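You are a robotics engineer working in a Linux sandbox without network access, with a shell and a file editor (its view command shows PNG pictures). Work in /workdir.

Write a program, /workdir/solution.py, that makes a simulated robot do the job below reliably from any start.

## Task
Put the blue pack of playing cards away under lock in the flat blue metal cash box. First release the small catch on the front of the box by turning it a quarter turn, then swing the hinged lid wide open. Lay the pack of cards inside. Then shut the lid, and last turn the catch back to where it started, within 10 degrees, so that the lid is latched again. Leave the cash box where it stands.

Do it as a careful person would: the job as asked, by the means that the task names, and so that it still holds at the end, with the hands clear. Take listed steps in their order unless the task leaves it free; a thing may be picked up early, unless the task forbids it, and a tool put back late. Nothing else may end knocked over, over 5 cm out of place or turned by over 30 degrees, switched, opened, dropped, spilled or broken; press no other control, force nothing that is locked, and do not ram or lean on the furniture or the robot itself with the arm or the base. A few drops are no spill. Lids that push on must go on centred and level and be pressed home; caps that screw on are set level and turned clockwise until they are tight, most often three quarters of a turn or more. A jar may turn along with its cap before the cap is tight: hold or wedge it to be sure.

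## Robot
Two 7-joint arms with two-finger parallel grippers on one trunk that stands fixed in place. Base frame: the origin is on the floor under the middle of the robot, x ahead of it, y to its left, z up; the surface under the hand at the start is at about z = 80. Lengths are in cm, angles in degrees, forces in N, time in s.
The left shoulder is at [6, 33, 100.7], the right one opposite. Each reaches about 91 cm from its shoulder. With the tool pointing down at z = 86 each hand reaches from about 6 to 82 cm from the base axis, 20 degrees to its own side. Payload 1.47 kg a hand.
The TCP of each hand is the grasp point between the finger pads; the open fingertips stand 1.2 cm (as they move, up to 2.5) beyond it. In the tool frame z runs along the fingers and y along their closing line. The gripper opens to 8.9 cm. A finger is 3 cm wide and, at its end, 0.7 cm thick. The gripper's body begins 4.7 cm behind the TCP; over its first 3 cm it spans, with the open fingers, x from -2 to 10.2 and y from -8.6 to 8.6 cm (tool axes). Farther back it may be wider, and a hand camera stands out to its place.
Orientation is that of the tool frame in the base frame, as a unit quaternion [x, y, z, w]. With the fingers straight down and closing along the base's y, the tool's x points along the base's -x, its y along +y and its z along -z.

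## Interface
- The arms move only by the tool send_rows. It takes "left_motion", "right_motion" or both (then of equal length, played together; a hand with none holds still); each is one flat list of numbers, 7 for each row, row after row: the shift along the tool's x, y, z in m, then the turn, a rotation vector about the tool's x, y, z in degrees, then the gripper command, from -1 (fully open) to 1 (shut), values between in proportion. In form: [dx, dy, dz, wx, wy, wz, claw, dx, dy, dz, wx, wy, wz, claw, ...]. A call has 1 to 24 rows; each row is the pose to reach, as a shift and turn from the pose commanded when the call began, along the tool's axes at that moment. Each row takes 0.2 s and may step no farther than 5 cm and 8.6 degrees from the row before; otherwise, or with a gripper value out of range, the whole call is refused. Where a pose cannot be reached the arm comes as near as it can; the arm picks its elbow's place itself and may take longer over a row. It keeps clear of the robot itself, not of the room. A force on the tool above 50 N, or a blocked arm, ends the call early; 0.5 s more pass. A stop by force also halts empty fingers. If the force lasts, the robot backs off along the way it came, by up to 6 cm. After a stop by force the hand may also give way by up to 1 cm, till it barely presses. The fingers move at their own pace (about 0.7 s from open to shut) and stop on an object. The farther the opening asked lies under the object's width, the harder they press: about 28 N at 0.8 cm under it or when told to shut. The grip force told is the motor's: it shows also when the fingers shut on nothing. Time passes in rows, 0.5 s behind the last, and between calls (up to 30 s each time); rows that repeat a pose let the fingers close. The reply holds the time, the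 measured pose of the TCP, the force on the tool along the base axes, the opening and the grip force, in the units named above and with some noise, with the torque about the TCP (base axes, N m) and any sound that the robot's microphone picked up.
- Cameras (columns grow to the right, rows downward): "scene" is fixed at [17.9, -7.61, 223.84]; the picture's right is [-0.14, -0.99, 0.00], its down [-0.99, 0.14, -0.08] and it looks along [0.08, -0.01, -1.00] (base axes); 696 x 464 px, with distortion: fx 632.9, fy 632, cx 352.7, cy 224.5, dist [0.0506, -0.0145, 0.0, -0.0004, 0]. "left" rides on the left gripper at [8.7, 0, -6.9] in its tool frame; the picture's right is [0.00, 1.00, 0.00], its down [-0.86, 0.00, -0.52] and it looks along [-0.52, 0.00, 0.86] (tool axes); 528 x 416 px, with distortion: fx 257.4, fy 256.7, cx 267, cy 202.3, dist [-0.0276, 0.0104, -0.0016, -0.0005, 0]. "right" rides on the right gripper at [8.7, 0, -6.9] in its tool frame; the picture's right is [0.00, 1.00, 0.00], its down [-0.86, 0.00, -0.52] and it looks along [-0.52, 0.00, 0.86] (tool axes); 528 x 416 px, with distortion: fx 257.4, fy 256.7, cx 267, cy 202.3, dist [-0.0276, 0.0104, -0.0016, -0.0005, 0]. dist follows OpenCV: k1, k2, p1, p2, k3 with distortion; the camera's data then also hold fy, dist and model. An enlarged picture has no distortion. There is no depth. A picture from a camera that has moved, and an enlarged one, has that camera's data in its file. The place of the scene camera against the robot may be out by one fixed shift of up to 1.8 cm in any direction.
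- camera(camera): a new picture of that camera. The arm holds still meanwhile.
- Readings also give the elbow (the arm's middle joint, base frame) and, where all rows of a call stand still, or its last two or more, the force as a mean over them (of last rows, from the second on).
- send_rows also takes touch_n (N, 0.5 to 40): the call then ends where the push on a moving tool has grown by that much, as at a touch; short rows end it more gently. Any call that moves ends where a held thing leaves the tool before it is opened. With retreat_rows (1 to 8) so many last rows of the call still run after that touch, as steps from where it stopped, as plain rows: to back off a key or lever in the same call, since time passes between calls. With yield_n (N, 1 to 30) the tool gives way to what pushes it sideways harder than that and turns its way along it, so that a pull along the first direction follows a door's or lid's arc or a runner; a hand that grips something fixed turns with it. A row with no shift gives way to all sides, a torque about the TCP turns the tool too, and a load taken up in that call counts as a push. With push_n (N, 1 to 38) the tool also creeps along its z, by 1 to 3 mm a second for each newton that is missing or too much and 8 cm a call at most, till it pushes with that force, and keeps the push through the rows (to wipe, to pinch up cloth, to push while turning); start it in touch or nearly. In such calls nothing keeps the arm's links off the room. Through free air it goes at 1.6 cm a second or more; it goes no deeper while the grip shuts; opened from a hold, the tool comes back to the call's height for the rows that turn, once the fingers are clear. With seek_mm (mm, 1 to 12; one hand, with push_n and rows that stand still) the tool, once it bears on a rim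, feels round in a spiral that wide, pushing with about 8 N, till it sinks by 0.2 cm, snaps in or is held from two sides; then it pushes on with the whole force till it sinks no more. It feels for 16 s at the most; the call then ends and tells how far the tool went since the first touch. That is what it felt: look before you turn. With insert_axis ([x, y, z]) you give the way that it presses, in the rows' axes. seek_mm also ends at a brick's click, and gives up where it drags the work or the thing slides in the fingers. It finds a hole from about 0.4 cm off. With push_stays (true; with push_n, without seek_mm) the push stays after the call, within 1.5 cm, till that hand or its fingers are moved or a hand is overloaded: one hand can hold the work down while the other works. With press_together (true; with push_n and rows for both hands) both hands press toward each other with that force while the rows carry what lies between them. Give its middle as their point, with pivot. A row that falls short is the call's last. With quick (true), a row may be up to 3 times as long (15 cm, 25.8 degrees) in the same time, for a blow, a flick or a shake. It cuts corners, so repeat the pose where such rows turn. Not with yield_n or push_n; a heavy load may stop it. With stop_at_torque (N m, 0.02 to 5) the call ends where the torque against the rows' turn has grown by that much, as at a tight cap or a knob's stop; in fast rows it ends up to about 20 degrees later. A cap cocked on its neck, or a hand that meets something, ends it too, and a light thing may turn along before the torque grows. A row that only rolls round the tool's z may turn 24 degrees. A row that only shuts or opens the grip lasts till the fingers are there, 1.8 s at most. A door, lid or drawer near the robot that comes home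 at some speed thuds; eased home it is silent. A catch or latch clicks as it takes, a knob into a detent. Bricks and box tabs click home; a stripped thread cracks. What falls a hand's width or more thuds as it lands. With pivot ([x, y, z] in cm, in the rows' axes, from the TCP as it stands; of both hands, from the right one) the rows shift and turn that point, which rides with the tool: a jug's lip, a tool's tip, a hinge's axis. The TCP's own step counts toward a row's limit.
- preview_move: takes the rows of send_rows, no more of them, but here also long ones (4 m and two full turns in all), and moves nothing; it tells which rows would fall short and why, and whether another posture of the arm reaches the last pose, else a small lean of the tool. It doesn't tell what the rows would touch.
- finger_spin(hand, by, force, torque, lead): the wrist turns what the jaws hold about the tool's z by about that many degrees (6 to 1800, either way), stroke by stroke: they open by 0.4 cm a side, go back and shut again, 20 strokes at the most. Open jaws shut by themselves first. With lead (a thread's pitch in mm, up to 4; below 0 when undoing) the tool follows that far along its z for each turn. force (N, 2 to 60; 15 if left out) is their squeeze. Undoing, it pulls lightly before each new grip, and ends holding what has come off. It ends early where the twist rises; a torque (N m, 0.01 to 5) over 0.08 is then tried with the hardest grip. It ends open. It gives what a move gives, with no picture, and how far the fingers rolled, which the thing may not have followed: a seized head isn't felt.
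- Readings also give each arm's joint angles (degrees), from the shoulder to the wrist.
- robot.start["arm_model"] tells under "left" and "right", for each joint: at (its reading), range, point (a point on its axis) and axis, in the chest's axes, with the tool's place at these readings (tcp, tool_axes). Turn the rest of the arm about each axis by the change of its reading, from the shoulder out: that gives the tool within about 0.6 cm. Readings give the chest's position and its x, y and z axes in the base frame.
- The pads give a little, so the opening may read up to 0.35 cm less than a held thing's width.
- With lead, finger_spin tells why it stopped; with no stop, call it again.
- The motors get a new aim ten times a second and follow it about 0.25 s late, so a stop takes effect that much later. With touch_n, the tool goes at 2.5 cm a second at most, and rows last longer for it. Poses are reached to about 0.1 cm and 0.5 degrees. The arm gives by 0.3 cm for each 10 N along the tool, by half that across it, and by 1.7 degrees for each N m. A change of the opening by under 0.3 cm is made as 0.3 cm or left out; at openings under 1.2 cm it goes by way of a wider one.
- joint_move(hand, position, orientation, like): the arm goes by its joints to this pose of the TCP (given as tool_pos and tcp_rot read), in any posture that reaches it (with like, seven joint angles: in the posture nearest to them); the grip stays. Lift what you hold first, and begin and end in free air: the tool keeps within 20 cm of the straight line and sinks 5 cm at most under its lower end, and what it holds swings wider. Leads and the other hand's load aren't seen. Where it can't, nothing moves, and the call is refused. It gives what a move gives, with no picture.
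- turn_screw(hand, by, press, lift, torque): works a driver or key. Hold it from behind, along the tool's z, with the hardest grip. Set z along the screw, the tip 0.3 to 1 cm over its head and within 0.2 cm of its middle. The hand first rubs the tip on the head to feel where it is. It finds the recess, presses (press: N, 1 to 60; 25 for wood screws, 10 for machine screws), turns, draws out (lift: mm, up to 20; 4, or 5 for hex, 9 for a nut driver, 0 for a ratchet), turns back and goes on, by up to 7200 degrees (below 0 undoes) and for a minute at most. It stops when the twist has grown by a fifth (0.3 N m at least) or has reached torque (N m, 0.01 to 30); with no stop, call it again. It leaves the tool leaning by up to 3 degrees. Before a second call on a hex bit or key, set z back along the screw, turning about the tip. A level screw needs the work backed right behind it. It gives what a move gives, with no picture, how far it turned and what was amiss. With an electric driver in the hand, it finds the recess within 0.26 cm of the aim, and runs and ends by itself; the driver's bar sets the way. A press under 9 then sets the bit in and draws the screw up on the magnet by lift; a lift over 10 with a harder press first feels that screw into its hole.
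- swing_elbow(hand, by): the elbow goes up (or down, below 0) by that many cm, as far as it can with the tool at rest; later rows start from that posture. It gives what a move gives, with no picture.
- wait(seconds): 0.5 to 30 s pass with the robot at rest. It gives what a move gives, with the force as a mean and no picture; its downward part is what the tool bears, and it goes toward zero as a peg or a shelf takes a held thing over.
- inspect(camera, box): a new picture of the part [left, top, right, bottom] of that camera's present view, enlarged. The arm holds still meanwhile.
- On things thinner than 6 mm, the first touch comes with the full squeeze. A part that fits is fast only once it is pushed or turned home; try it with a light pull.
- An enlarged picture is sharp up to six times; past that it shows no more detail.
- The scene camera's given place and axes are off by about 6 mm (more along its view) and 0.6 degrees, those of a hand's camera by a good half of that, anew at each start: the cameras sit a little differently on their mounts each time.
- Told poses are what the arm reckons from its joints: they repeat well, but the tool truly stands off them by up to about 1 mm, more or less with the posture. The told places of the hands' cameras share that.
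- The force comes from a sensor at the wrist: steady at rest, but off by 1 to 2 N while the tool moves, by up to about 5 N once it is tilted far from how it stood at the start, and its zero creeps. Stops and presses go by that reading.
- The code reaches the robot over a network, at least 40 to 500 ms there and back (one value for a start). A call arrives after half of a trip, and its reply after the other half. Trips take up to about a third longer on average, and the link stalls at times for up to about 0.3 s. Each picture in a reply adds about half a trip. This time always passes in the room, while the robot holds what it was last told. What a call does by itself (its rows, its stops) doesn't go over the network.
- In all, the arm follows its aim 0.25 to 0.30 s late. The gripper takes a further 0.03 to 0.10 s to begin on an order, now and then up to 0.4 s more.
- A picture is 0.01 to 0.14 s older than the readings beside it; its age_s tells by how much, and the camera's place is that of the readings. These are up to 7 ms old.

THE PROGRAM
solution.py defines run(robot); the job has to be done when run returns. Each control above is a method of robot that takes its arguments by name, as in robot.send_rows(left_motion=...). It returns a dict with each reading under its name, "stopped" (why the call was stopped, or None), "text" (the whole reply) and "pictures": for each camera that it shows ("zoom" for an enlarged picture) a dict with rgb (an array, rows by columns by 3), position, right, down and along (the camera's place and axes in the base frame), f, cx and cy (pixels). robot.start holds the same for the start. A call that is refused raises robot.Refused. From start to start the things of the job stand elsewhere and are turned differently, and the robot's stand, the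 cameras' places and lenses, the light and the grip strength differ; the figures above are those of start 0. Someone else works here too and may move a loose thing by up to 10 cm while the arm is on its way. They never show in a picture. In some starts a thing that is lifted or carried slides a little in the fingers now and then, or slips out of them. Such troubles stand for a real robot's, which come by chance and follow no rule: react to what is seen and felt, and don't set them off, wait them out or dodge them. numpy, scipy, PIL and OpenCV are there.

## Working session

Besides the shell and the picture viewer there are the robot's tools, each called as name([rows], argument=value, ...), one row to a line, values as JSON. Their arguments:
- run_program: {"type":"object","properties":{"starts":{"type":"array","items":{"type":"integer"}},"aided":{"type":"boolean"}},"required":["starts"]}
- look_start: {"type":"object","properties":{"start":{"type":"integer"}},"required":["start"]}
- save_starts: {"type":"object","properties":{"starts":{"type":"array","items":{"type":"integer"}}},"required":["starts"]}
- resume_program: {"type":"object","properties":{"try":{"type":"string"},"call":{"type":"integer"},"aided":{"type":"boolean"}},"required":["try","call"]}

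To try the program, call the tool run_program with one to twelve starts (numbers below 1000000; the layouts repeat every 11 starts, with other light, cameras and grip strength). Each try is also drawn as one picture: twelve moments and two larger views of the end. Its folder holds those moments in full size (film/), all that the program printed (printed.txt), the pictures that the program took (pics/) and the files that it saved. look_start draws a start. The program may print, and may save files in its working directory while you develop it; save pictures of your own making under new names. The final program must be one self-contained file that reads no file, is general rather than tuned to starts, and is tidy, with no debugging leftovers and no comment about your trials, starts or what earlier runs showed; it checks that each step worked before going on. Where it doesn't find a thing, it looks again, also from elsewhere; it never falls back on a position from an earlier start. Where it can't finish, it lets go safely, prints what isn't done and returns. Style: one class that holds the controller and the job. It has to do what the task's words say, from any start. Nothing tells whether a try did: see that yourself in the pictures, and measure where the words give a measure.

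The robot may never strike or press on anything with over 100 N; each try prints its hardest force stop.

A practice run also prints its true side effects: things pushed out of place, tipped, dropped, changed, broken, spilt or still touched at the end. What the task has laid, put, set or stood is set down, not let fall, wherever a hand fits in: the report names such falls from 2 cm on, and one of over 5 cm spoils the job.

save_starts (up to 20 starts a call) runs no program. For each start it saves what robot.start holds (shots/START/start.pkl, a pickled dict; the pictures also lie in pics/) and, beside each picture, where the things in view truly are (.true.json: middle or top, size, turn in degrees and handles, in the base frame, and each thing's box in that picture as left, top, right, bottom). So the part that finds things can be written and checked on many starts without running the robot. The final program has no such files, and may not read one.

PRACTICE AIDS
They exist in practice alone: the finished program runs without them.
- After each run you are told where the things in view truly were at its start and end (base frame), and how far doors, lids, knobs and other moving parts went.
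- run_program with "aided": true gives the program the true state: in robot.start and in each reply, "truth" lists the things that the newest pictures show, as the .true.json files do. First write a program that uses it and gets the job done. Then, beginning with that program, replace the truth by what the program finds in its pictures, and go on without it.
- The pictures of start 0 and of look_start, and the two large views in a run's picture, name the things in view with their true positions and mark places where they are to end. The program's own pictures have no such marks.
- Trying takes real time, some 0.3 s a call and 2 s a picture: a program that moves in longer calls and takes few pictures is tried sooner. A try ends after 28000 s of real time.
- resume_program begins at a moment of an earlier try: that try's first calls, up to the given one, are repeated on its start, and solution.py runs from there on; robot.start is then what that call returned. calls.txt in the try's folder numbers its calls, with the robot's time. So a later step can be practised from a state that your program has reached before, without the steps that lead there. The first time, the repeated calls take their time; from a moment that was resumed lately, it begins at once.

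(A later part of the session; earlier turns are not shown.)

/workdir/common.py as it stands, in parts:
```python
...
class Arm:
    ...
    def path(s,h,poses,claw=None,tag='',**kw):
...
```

View /workdir/runs/035_start111/film.png

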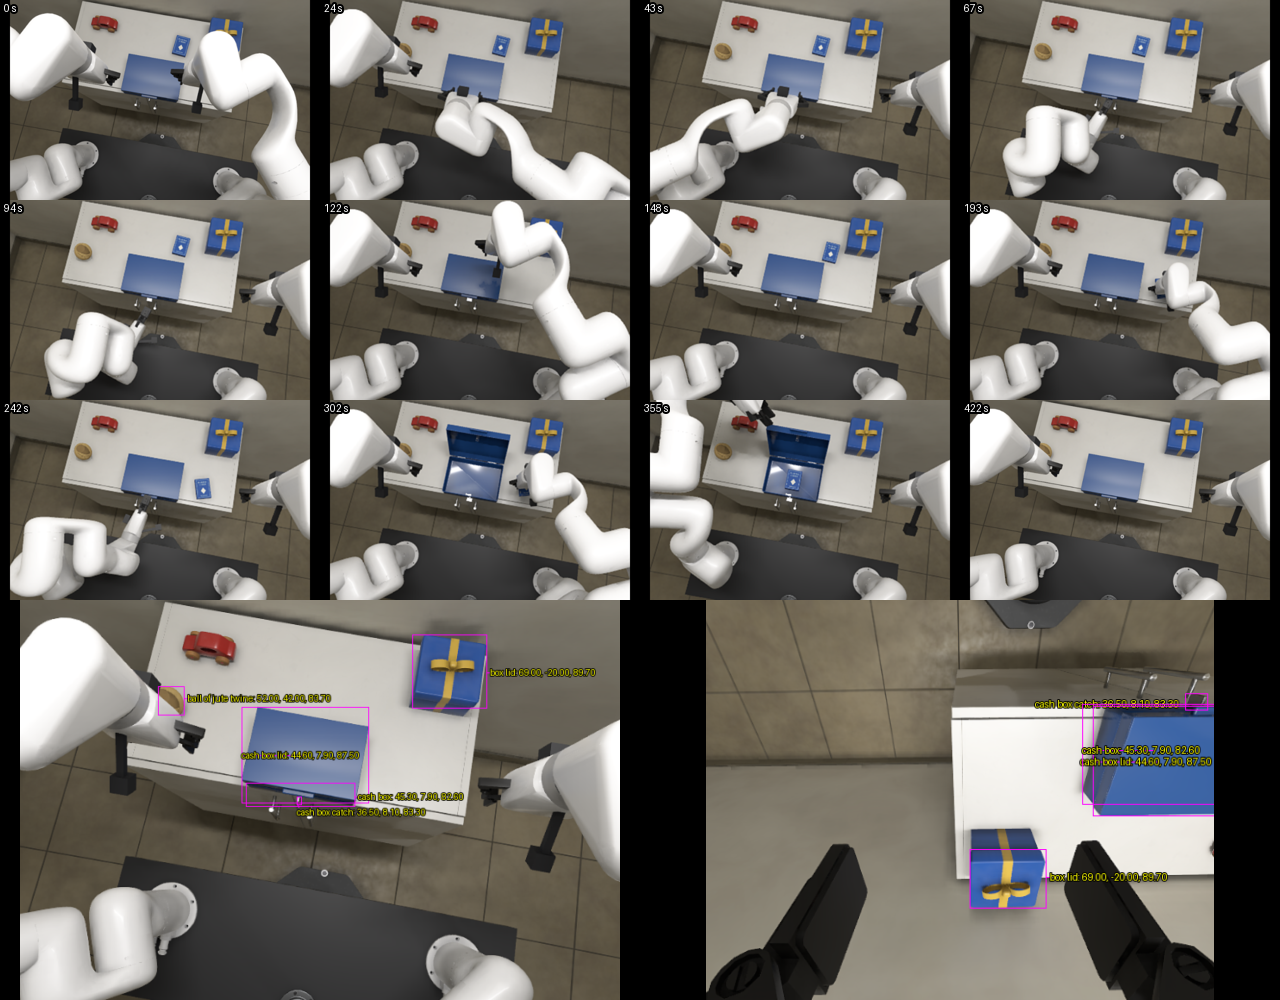

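View /workdir/runs/035_start107/film.png

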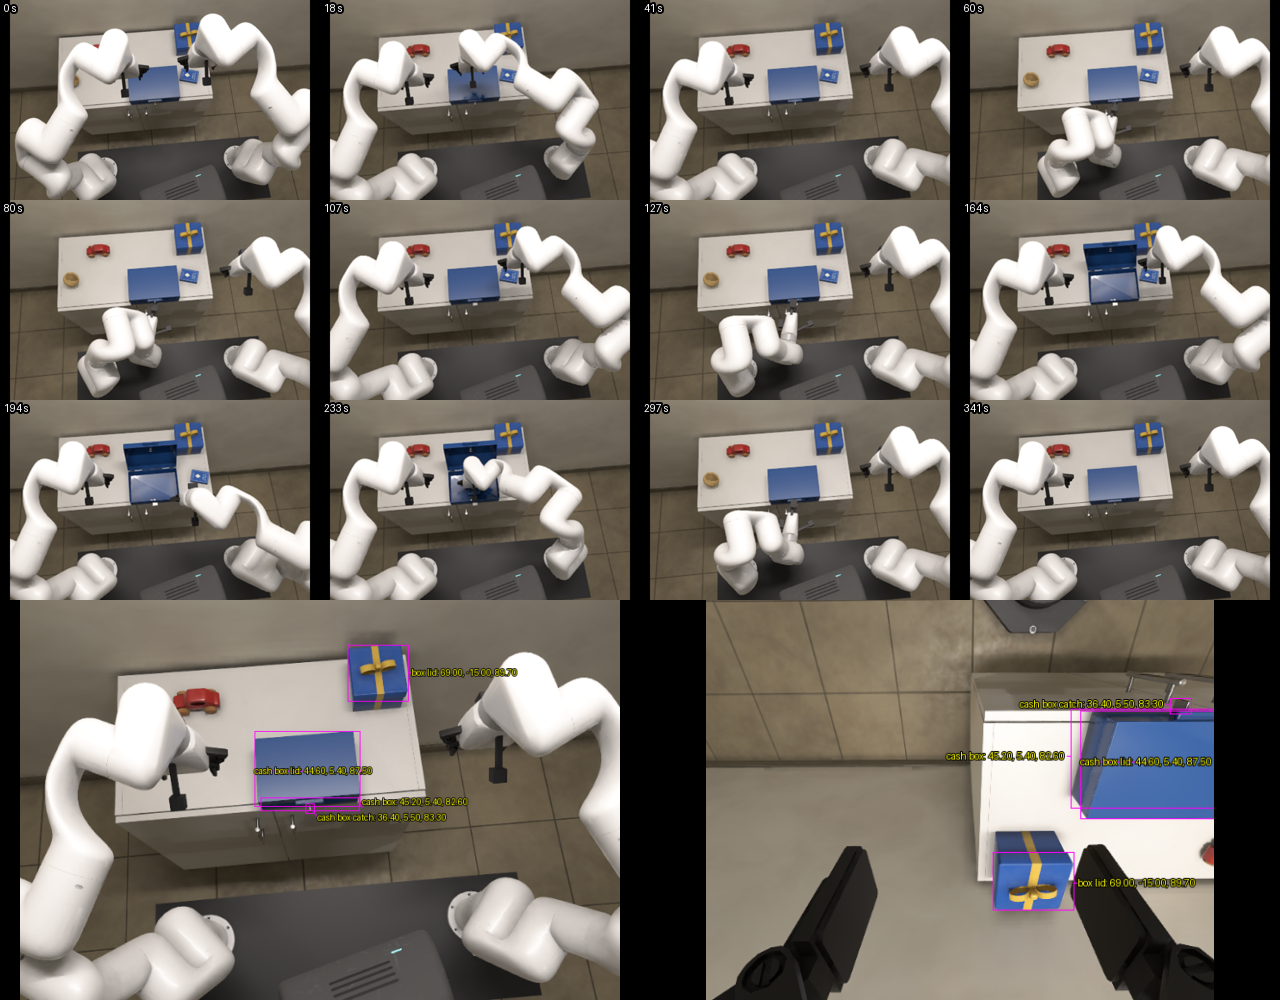

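View /workdir/runs/035_start110/film.png

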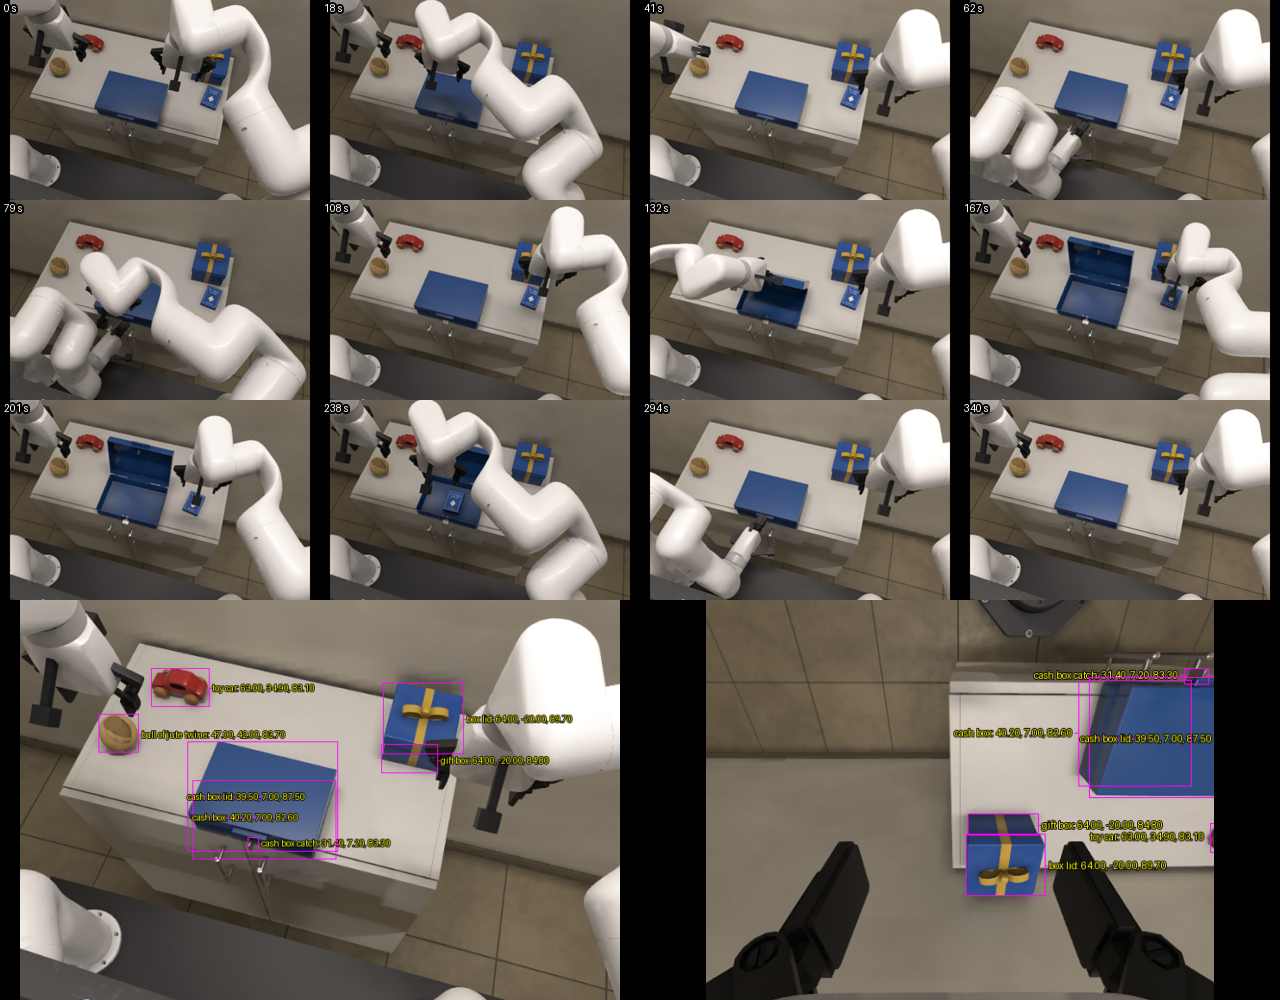

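```bash
cd /workdir && wc -l runs/035_start*/calls.txt; cat mont.py; sed -n 60,150p runs/035_start100/calls.txt | cut -c1-160; ls runs/035_start100/pics | grep png | tr '\n' ' '
```

```text
  265 runs/035_start100/calls.txt
  175 runs/035_start101/calls.txt
  175 runs/035_start102/calls.txt
  203 runs/035_start103/calls.txt
  175 runs/035_start104/calls.txt
  172 runs/035_start105/calls.txt
  177 runs/035_start106/calls.txt
  195 runs/035_start107/calls.txt
  174 runs/035_start108/calls.txt
  171 runs/035_start109/calls.txt
  198 runs/035_start110/calls.txt
  235 runs/035_start111/calls.txt
 2315 total
import sys,cv2,numpy as np
out=sys.argv[1]; cols=int(sys.argv[2]); fs=sys.argv[3:]
ims=[cv2.imread(f) for f in fs]
h=max(i.shape[0] for i in ims); w=max(i.shape[1] for i in ims)
ims=[cv2.putText(cv2.copyMakeBorder(i,0,h-i.shape[0],0,w-i.shape[1],0),f.split('/')[-1],(4,14),0,0.5,(0,0,255),1) for i,f in zip(ims,fs)]
while len(ims)%cols: ims.append(np.zeros_like(ims[0]))
cv2.imwrite(out,np.vstack([np.hstack(ims[i:i+cols]) for i in range(0,len(ims),cols)]))
60 83.2 s joint_move
61 84.6 s send_rows
62 84.7 s camera
63 84.9 s camera
64 90.2 s send_rows
65 90.3 s camera
66 92.9 s send_rows
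67 93.0 s camera
68 95.2 s send_rows
69 95.3 s camera
70 96.8 s send_rows
71 96.9 s camera
72 100.2 s preview_move
73 100.3 s preview_move
74 100.4 s preview_move
75 100.6 s preview_move
76 103.4 s send_rows
77 105.2 s send_rows
78 110.0 s send_rows
79 110.0 s camera
80 112.8 s send_rows
81 112.9 s camera
82 114.4 s send_rows
83 117.2 s send_rows
84 118.2 s send_rows
85 120.2 s send_rows
86 121.0 s joint_move
87 122.0 s send_rows
88 122.1 s camera
89 122.3 s camera
90 125.8 s send_rows
91 125.9 s camera
92 128.0 s send_rows
93 128.1 s camera
94 129.8 s send_rows
95 129.9 s camera
96 133.4 s preview_move
97 133.6 s preview_move
98 133.7 s preview_move
99 133.8 s preview_move
100 133.9 s preview_move
101 134.0 s preview_move
102 134.2 s preview_move
103 136.2 s send_rows
104 137.2 s send_rows
105 142.0 s send_rows
106 142.1 s camera
107 145.1 s send_rows
108 145.2 s camera
109 147.5 s send_rows
110 148.7 s send_rows
111 148.8 s camera
112 151.3 s send_rows
113 151.4 s camera
114 155.8 s send_rows
115 155.8 s camera
116 161.4 s send_rows
117 162.4 s send_rows
118 164.3 s send_rows
119 165.9 s send_rows
120 167.4 s send_rows
121 170.0 s send_rows
122 171.2 s send_rows
123 172.7 s send_rows
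124 173.8 s joint_move
125 174.8 s send_rows
126 174.9 s camera
127 175.0 s camera
128 178.0 s send_rows
129 178.1 s camera
130 180.1 s send_rows
131 180.2 s camera
132 182.1 s send_rows
133 182.2 s camera
134 185.5 s preview_move
135 185.6 s preview_move
136 187.0 s send_rows
137 188.0 s joint_move
138 189.0 s send_rows
139 191.1 s joint_move
140 191.2 s camera
141 192.7 s send_rows
142 196.1 s send_rows
143 196.2 s camera
144 199.1 s send_rows
145 200.5 s send_rows
146 202.1 s send_rows
147 207.6 s send_rows
148 212.2 s send_rows
149 213.4 s send_rows
150 214.4 s send_rows
000_left.png 000_right.png 000_scene.png 008_left.png 009_right.png 010_left.png 011_right.png 014_right.png 016_right.png 019_right.png 021_right.png 027_left.png 030_left.png 032_left.png 034_left.png 040_left.png 043_left.png 052_right.png 062_right.png 076_left.png 077_right.png 080_right.png 082_right.png 084_right.png 087_right.png 097_right.png 099_right.png 107_left.png 108_right.png 111_right.png 113_right.png 115_right.png 128_right.png 130_right.png 133_right.png 136_right.png 138_right.png 151_left.png 152_right.png 154_right.png 157_right.png 159_right.png 167_left.png 170_left.png 180_left.png 185_left.png 186_right.png 189_right.png 191_right.png 193_right.png 200_right.png 202_right.png 205_right.png 208_right.png 217_left.png 218_right.png 221_right.png 223_right.png 225_right.png 232_right.png 234_right.png 237_right.png 239_right.png 241_right.png 252_left.png 253_right.png 256_right.png 258_right.png 260_right.png 264_left.png 265_right.png 271_left.png 287_left.png 290_left.png 292_left.png 
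```

```bash
cd /workdir && P=runs/035_start100/pics && python mont.py m100.png 4 $P/084_right.png $P/097_right.png $P/099_right.png $P/115_right.png $P/130_right.png $P/133_right.png $P/138_right.png $P/193_right.png $P/200_right.png $P/202_right.png $P/205_right.png $P/208_right.png $P/225_right.png $P/237_right.png $P/241_right.png $P/260_right.png && python -c "
import cv2
i=cv2.imread('m100.png'); cv2.imwrite('m100.png',cv2.resize(i,None,fx=0.75,fy=0.75,interpolation=cv2.INTER_AREA))"
sed -n 150,240p runs/035_start100/calls.txt | tr '\n' ';'; echo
for s in 103 107 110 111; do echo "== $s"; ls runs/035_start$s/pics | grep png | tr '\n' ' '; echo; done
```

```text
150 214.4 s send_rows;151 214.5 s camera;152 216.6 s send_rows;153 219.2 s send_rows;154 222.4 s joint_move;155 224.0 s send_rows;156 224.1 s camera;157 224.2 s camera;158 228.6 s send_rows;159 228.7 s camera;160 230.8 s send_rows;161 230.8 s camera;162 232.7 s send_rows;163 232.8 s camera;164 238.1 s preview_move;165 238.2 s preview_move;166 240.4 s send_rows;167 241.4 s send_rows;168 246.2 s send_rows;169 246.3 s camera;170 249.2 s send_rows;171 249.3 s camera;172 251.7 s send_rows;173 253.1 s send_rows;174 253.2 s camera;175 254.9 s send_rows;176 255.0 s camera;177 256.4 s send_rows;178 257.8 s send_rows;179 258.8 s send_rows;180 261.2 s send_rows;181 262.4 s send_rows;182 264.8 s send_rows;183 265.9 s joint_move;184 267.6 s send_rows;185 267.8 s camera;186 267.9 s camera;187 272.2 s send_rows;188 272.3 s camera;189 274.3 s send_rows;190 274.4 s camera;191 276.3 s send_rows;192 276.4 s camera;193 281.5 s preview_move;194 281.6 s preview_move;195 283.8 s send_rows;196 284.8 s send_rows;197 289.6 s send_rows;198 289.7 s camera;199 292.6 s send_rows;200 292.7 s camera;201 295.1 s send_rows;202 296.5 s send_rows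;203 296.5 s camera;204 298.3 s send_rows;205 298.4 s camera;206 302.1 s send_rows;207 302.2 s camera;208 305.9 s send_rows;209 307.7 s send_rows;210 308.9 s send_rows;211 310.3 s send_rows;212 312.3 s send_rows;213 313.5 s send_rows;214 316.3 s send_rows;215 317.4 s joint_move;216 318.4 s send_rows;217 318.4 s camera;218 318.6 s camera;219 323.6 s send_rows;220 323.6 s camera;221 325.9 s send_rows;222 326.0 s camera;223 327.6 s send_rows;224 327.7 s camera;225 336.1 s send_rows;226 338.1 s joint_move;227 339.1 s send_rows;228 339.2 s camera;229 339.4 s camera;230 342.4 s joint_move;231 342.5 s preview_move;232 343.9 s send_rows;233 345.3 s send_rows;234 345.4 s camera;235 348.2 s send_rows;236 349.6 s send_rows;237 350.9 s send_rows;238 357.1 s send_rows;239 362.3 s send_rows;240 363.5 s send_rows;
== 103
000_left.png 000_right.png 000_scene.png 008_left.png 009_right.png 010_left.png 011_right.png 014_right.png 016_right.png 019_right.png 021_right.png 028_left.png 030_left.png 033_left.png 035_left.png 042_left.png 044_left.png 053_right.png 063_right.png 077_left.png 078_right.png 081_right.png 083_right.png 085_right.png 093_right.png 096_right.png 099_right.png 102_right.png 104_right.png 107_right.png 119_left.png 120_right.png 122_right.png 125_right.png 127_right.png 135_left.png 139_left.png 148_left.png 154_left.png 155_right.png 157_right.png 160_right.png 162_right.png 169_right.png 171_right.png 175_right.png 177_right.png 179_right.png 190_left.png 191_right.png 194_right.png 196_right.png 198_right.png 203_left.png 204_right.png 209_left.png 222_left.png 226_left.png 228_left.png 
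== 107
000_left.png 000_right.png 000_scene.png 008_left.png 009_right.png 010_left.png 011_right.png 014_right.png 016_right.png 019_right.png 021_right.png 028_left.png 030_left.png 033_left.png 035_left.png 041_left.png 044_left.png 053_right.png 063_right.png 077_left.png 078_right.png 081_right.png 083_right.png 085_right.png 094_left.png 098_left.png 108_left.png 114_left.png 115_right.png 117_right.png 120_right.png 122_right.png 130_right.png 138_left.png 139_right.png 141_right.png 144_right.png 146_right.png 153_right.png 155_right.png 159_right.png 161_right.png 163_right.png 165_right.png 177_left.png 178_right.png 180_right.png 182_right.png 184_right.png 189_left.png 190_right.png 195_left.png 213_left.png 216_left.png 219_left.png 
== 110
000_left.png 000_right.png 000_scene.png 008_left.png 009_right.png 010_left.png 011_right.png 014_right.png 016_right.png 019_right.png 021_right.png 028_left.png 030_left.png 033_left.png 035_left.png 042_left.png 044_left.png 053_right.png 063_right.png 077_left.png 078_right.png 081_right.png 083_right.png 085_right.png 094_left.png 097_left.png 108_left.png 114_left.png 115_right.png 117_right.png 120_right.png 122_right.png 129_right.png 132_right.png 139_left.png 140_right.png 143_right.png 145_right.png 147_right.png 154_right.png 157_right.png 160_right.png 162_right.png 164_right.png 167_right.png 178_left.png 179_right.png 181_right.png 184_right.png 186_right.png 191_left.png 192_right.png 197_left.png 216_left.png 220_left.png 222_left.png 
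== 111
000_left.png 000_right.png 000_scene.png 008_left.png 009_right.png 010_left.png 011_right.png 014_right.png 017_right.png 019_right.png 022_right.png 028_left.png 031_left.png 033_left.png 036_left.png 042_left.png 045_left.png 054_right.png 064_right.png 078_left.png 079_right.png 082_right.png 084_right.png 087_right.png 089_right.png 099_right.png 101_right.png 110_left.png 111_right.png 113_right.png 115_right.png 118_right.png 129_right.png 131_right.png 135_right.png 137_right.png 139_right.png 152_left.png 153_right.png 155_right.png 158_right.png 160_right.png 168_left.png 171_left.png 181_left.png 186_left.png 187_right.png 190_right.png 192_right.png 194_right.png 201_right.png 203_right.png 206_right.png 209_right.png 211_right.png 222_left.png 223_right.png 225_right.png 227_right.png 230_right.png 234_left.png 235_right.png 241_left.png 257_left.png 260_left.png 263_left.png 
```

View /workdir/m100.png

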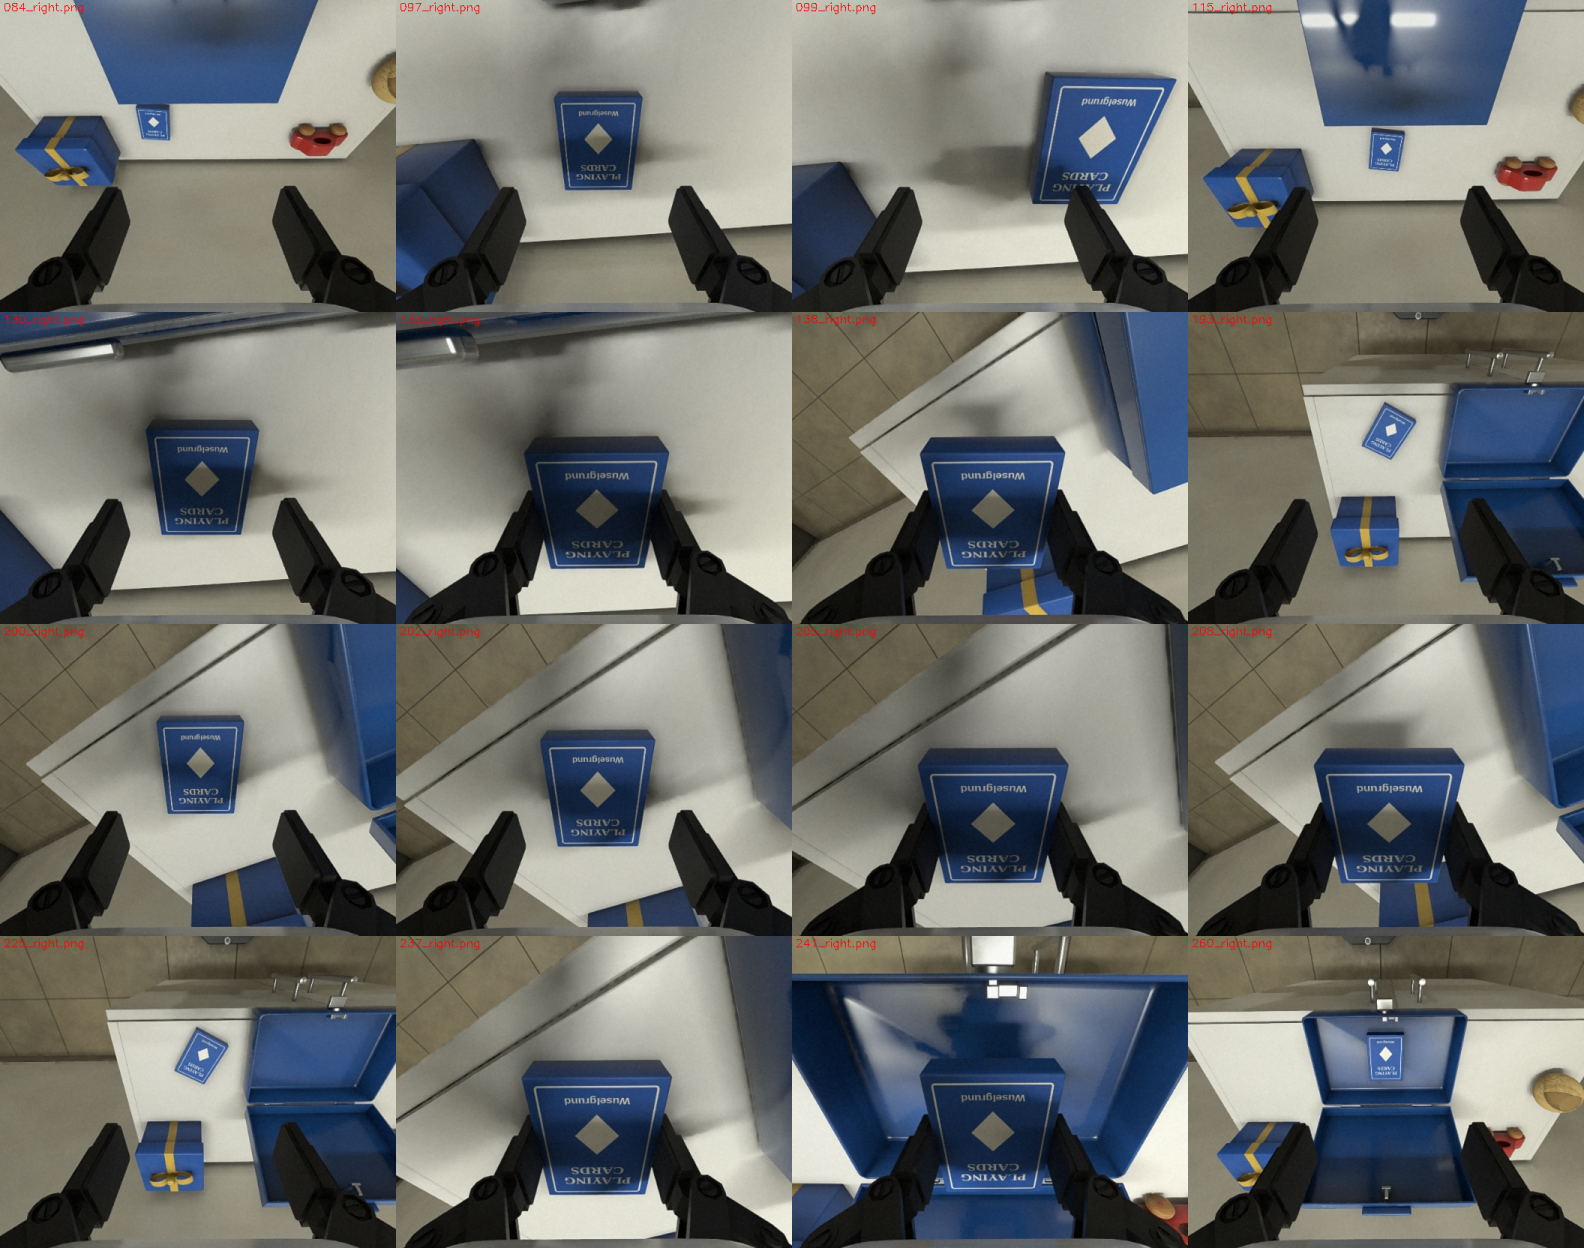

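```bash
cd /workdir && R=runs/035_start && python mont.py mA.png 4 ${R}107/pics/122_right.png ${R}107/pics/130_right.png ${R}107/pics/146_right.png ${R}107/pics/165_right.png ${R}110/pics/129_right.png ${R}110/pics/132_right.png ${R}110/pics/147_right.png ${R}110/pics/167_right.png ${R}111/pics/099_right.png ${R}111/pics/101_right.png ${R}111/pics/139_right.png ${R}111/pics/211_right.png ${R}103/pics/096_right.png ${R}103/pics/107_right.png ${R}103/pics/162_right.png ${R}103/pics/179_right.png
python - <<'E'
import cv2,glob,os,subprocess
i=cv2.imread('mA.png'); cv2.imwrite('mA.png',cv2.resize(i,None,fx=0.75,fy=0.75,interpolation=cv2.INTER_AREA))
import numpy as np
ims=[]
for s in range(100,112):
    fs=sorted(glob.glob(f'runs/035_start{s}/pics/*.png'))
    # last overview pair precedes the lid being shut; the picture before it is the last close look
    k=max(n for n in range(len(fs)-1) if fs[n].endswith('left.png') and fs[n+1].endswith('right.png'))
    im=cv2.imread(fs[k-1]); cv2.putText(im,f'{s} {os.path.basename(fs[k-1])}',(4,18),0,0.7,(0,0,255),2); ims.append(im)
cv2.imwrite('mB.png',cv2.resize(np.vstack([np.hstack(ims[i:i+4]) for i in range(0,12,4)]),None,fx=0.75,fy=0.75,interpolation=cv2.INTER_AREA))
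E
for s in $(seq 100 111); do cmp solution.py runs/035_start$s/solution.py && cat runs/035_start$s/printed.txt; done | sort | uniq -c
```

```text
     12 The pack is locked away in the cash box.
```

View /workdir/mA.png

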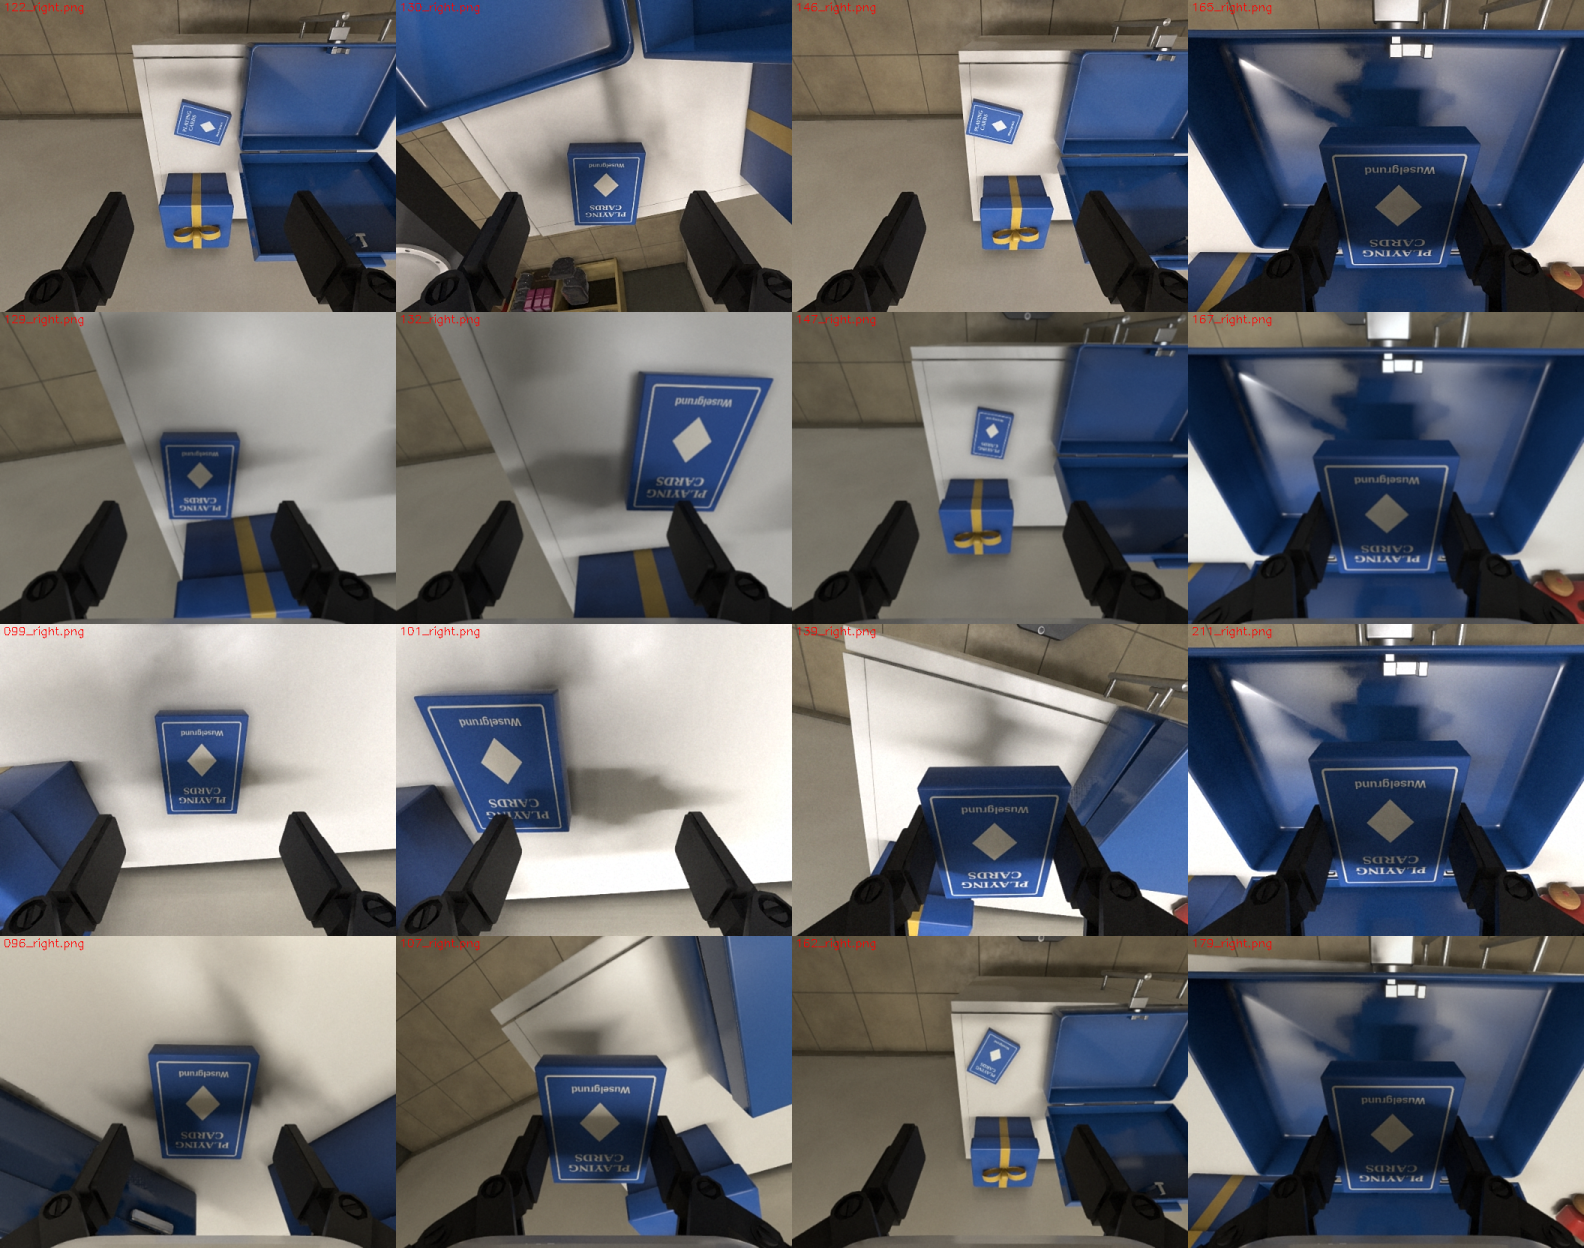

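View /workdir/mB.png

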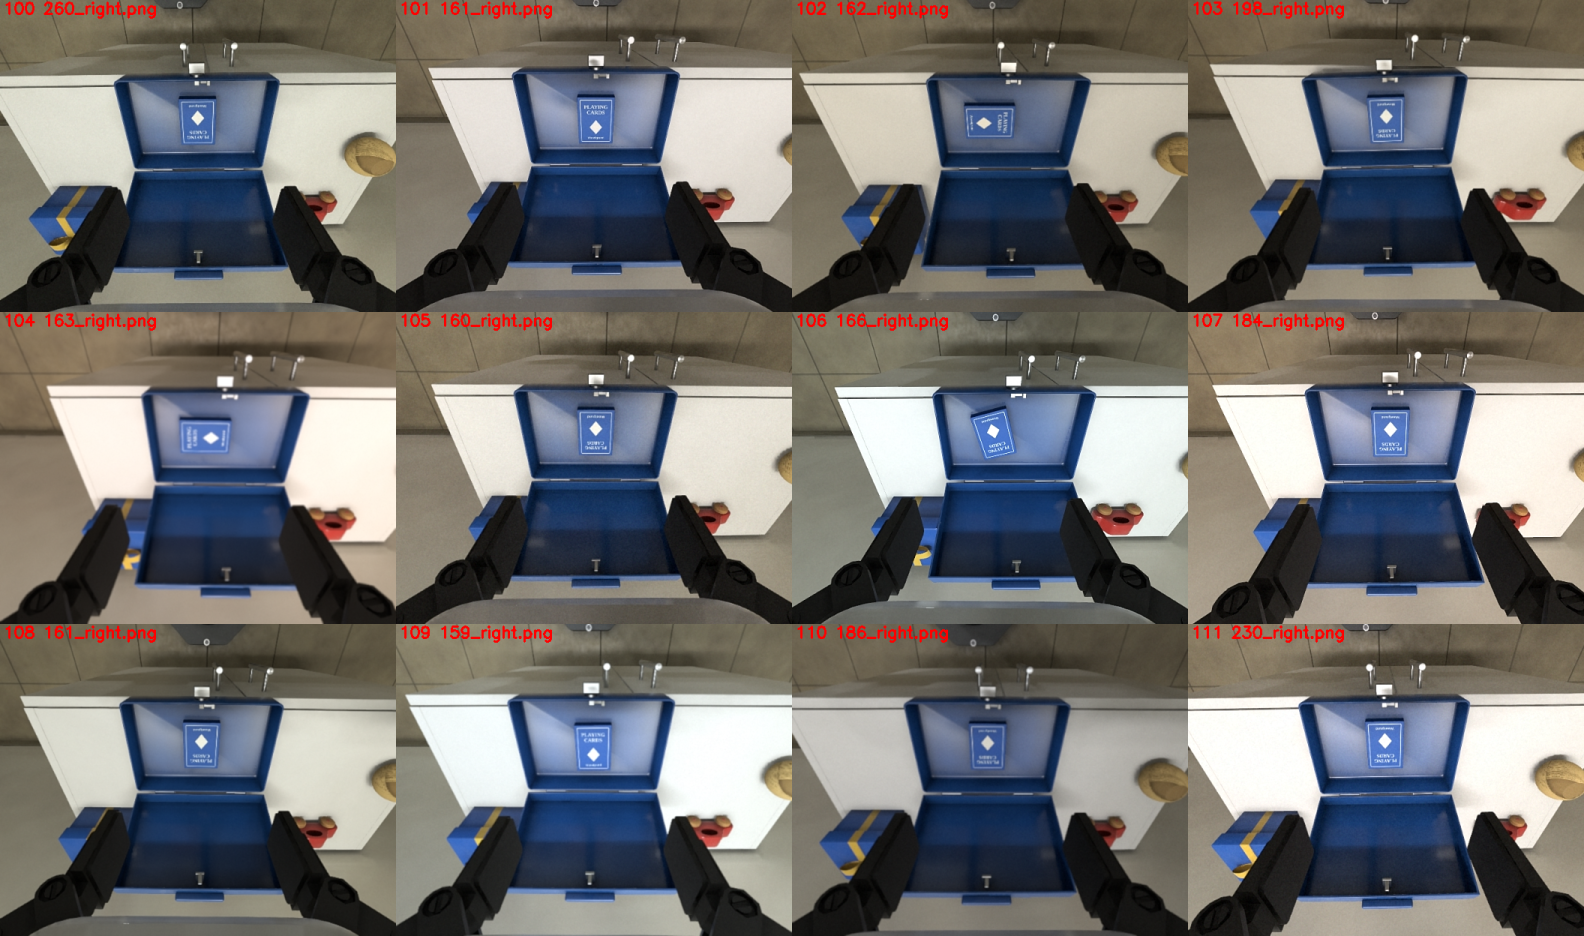

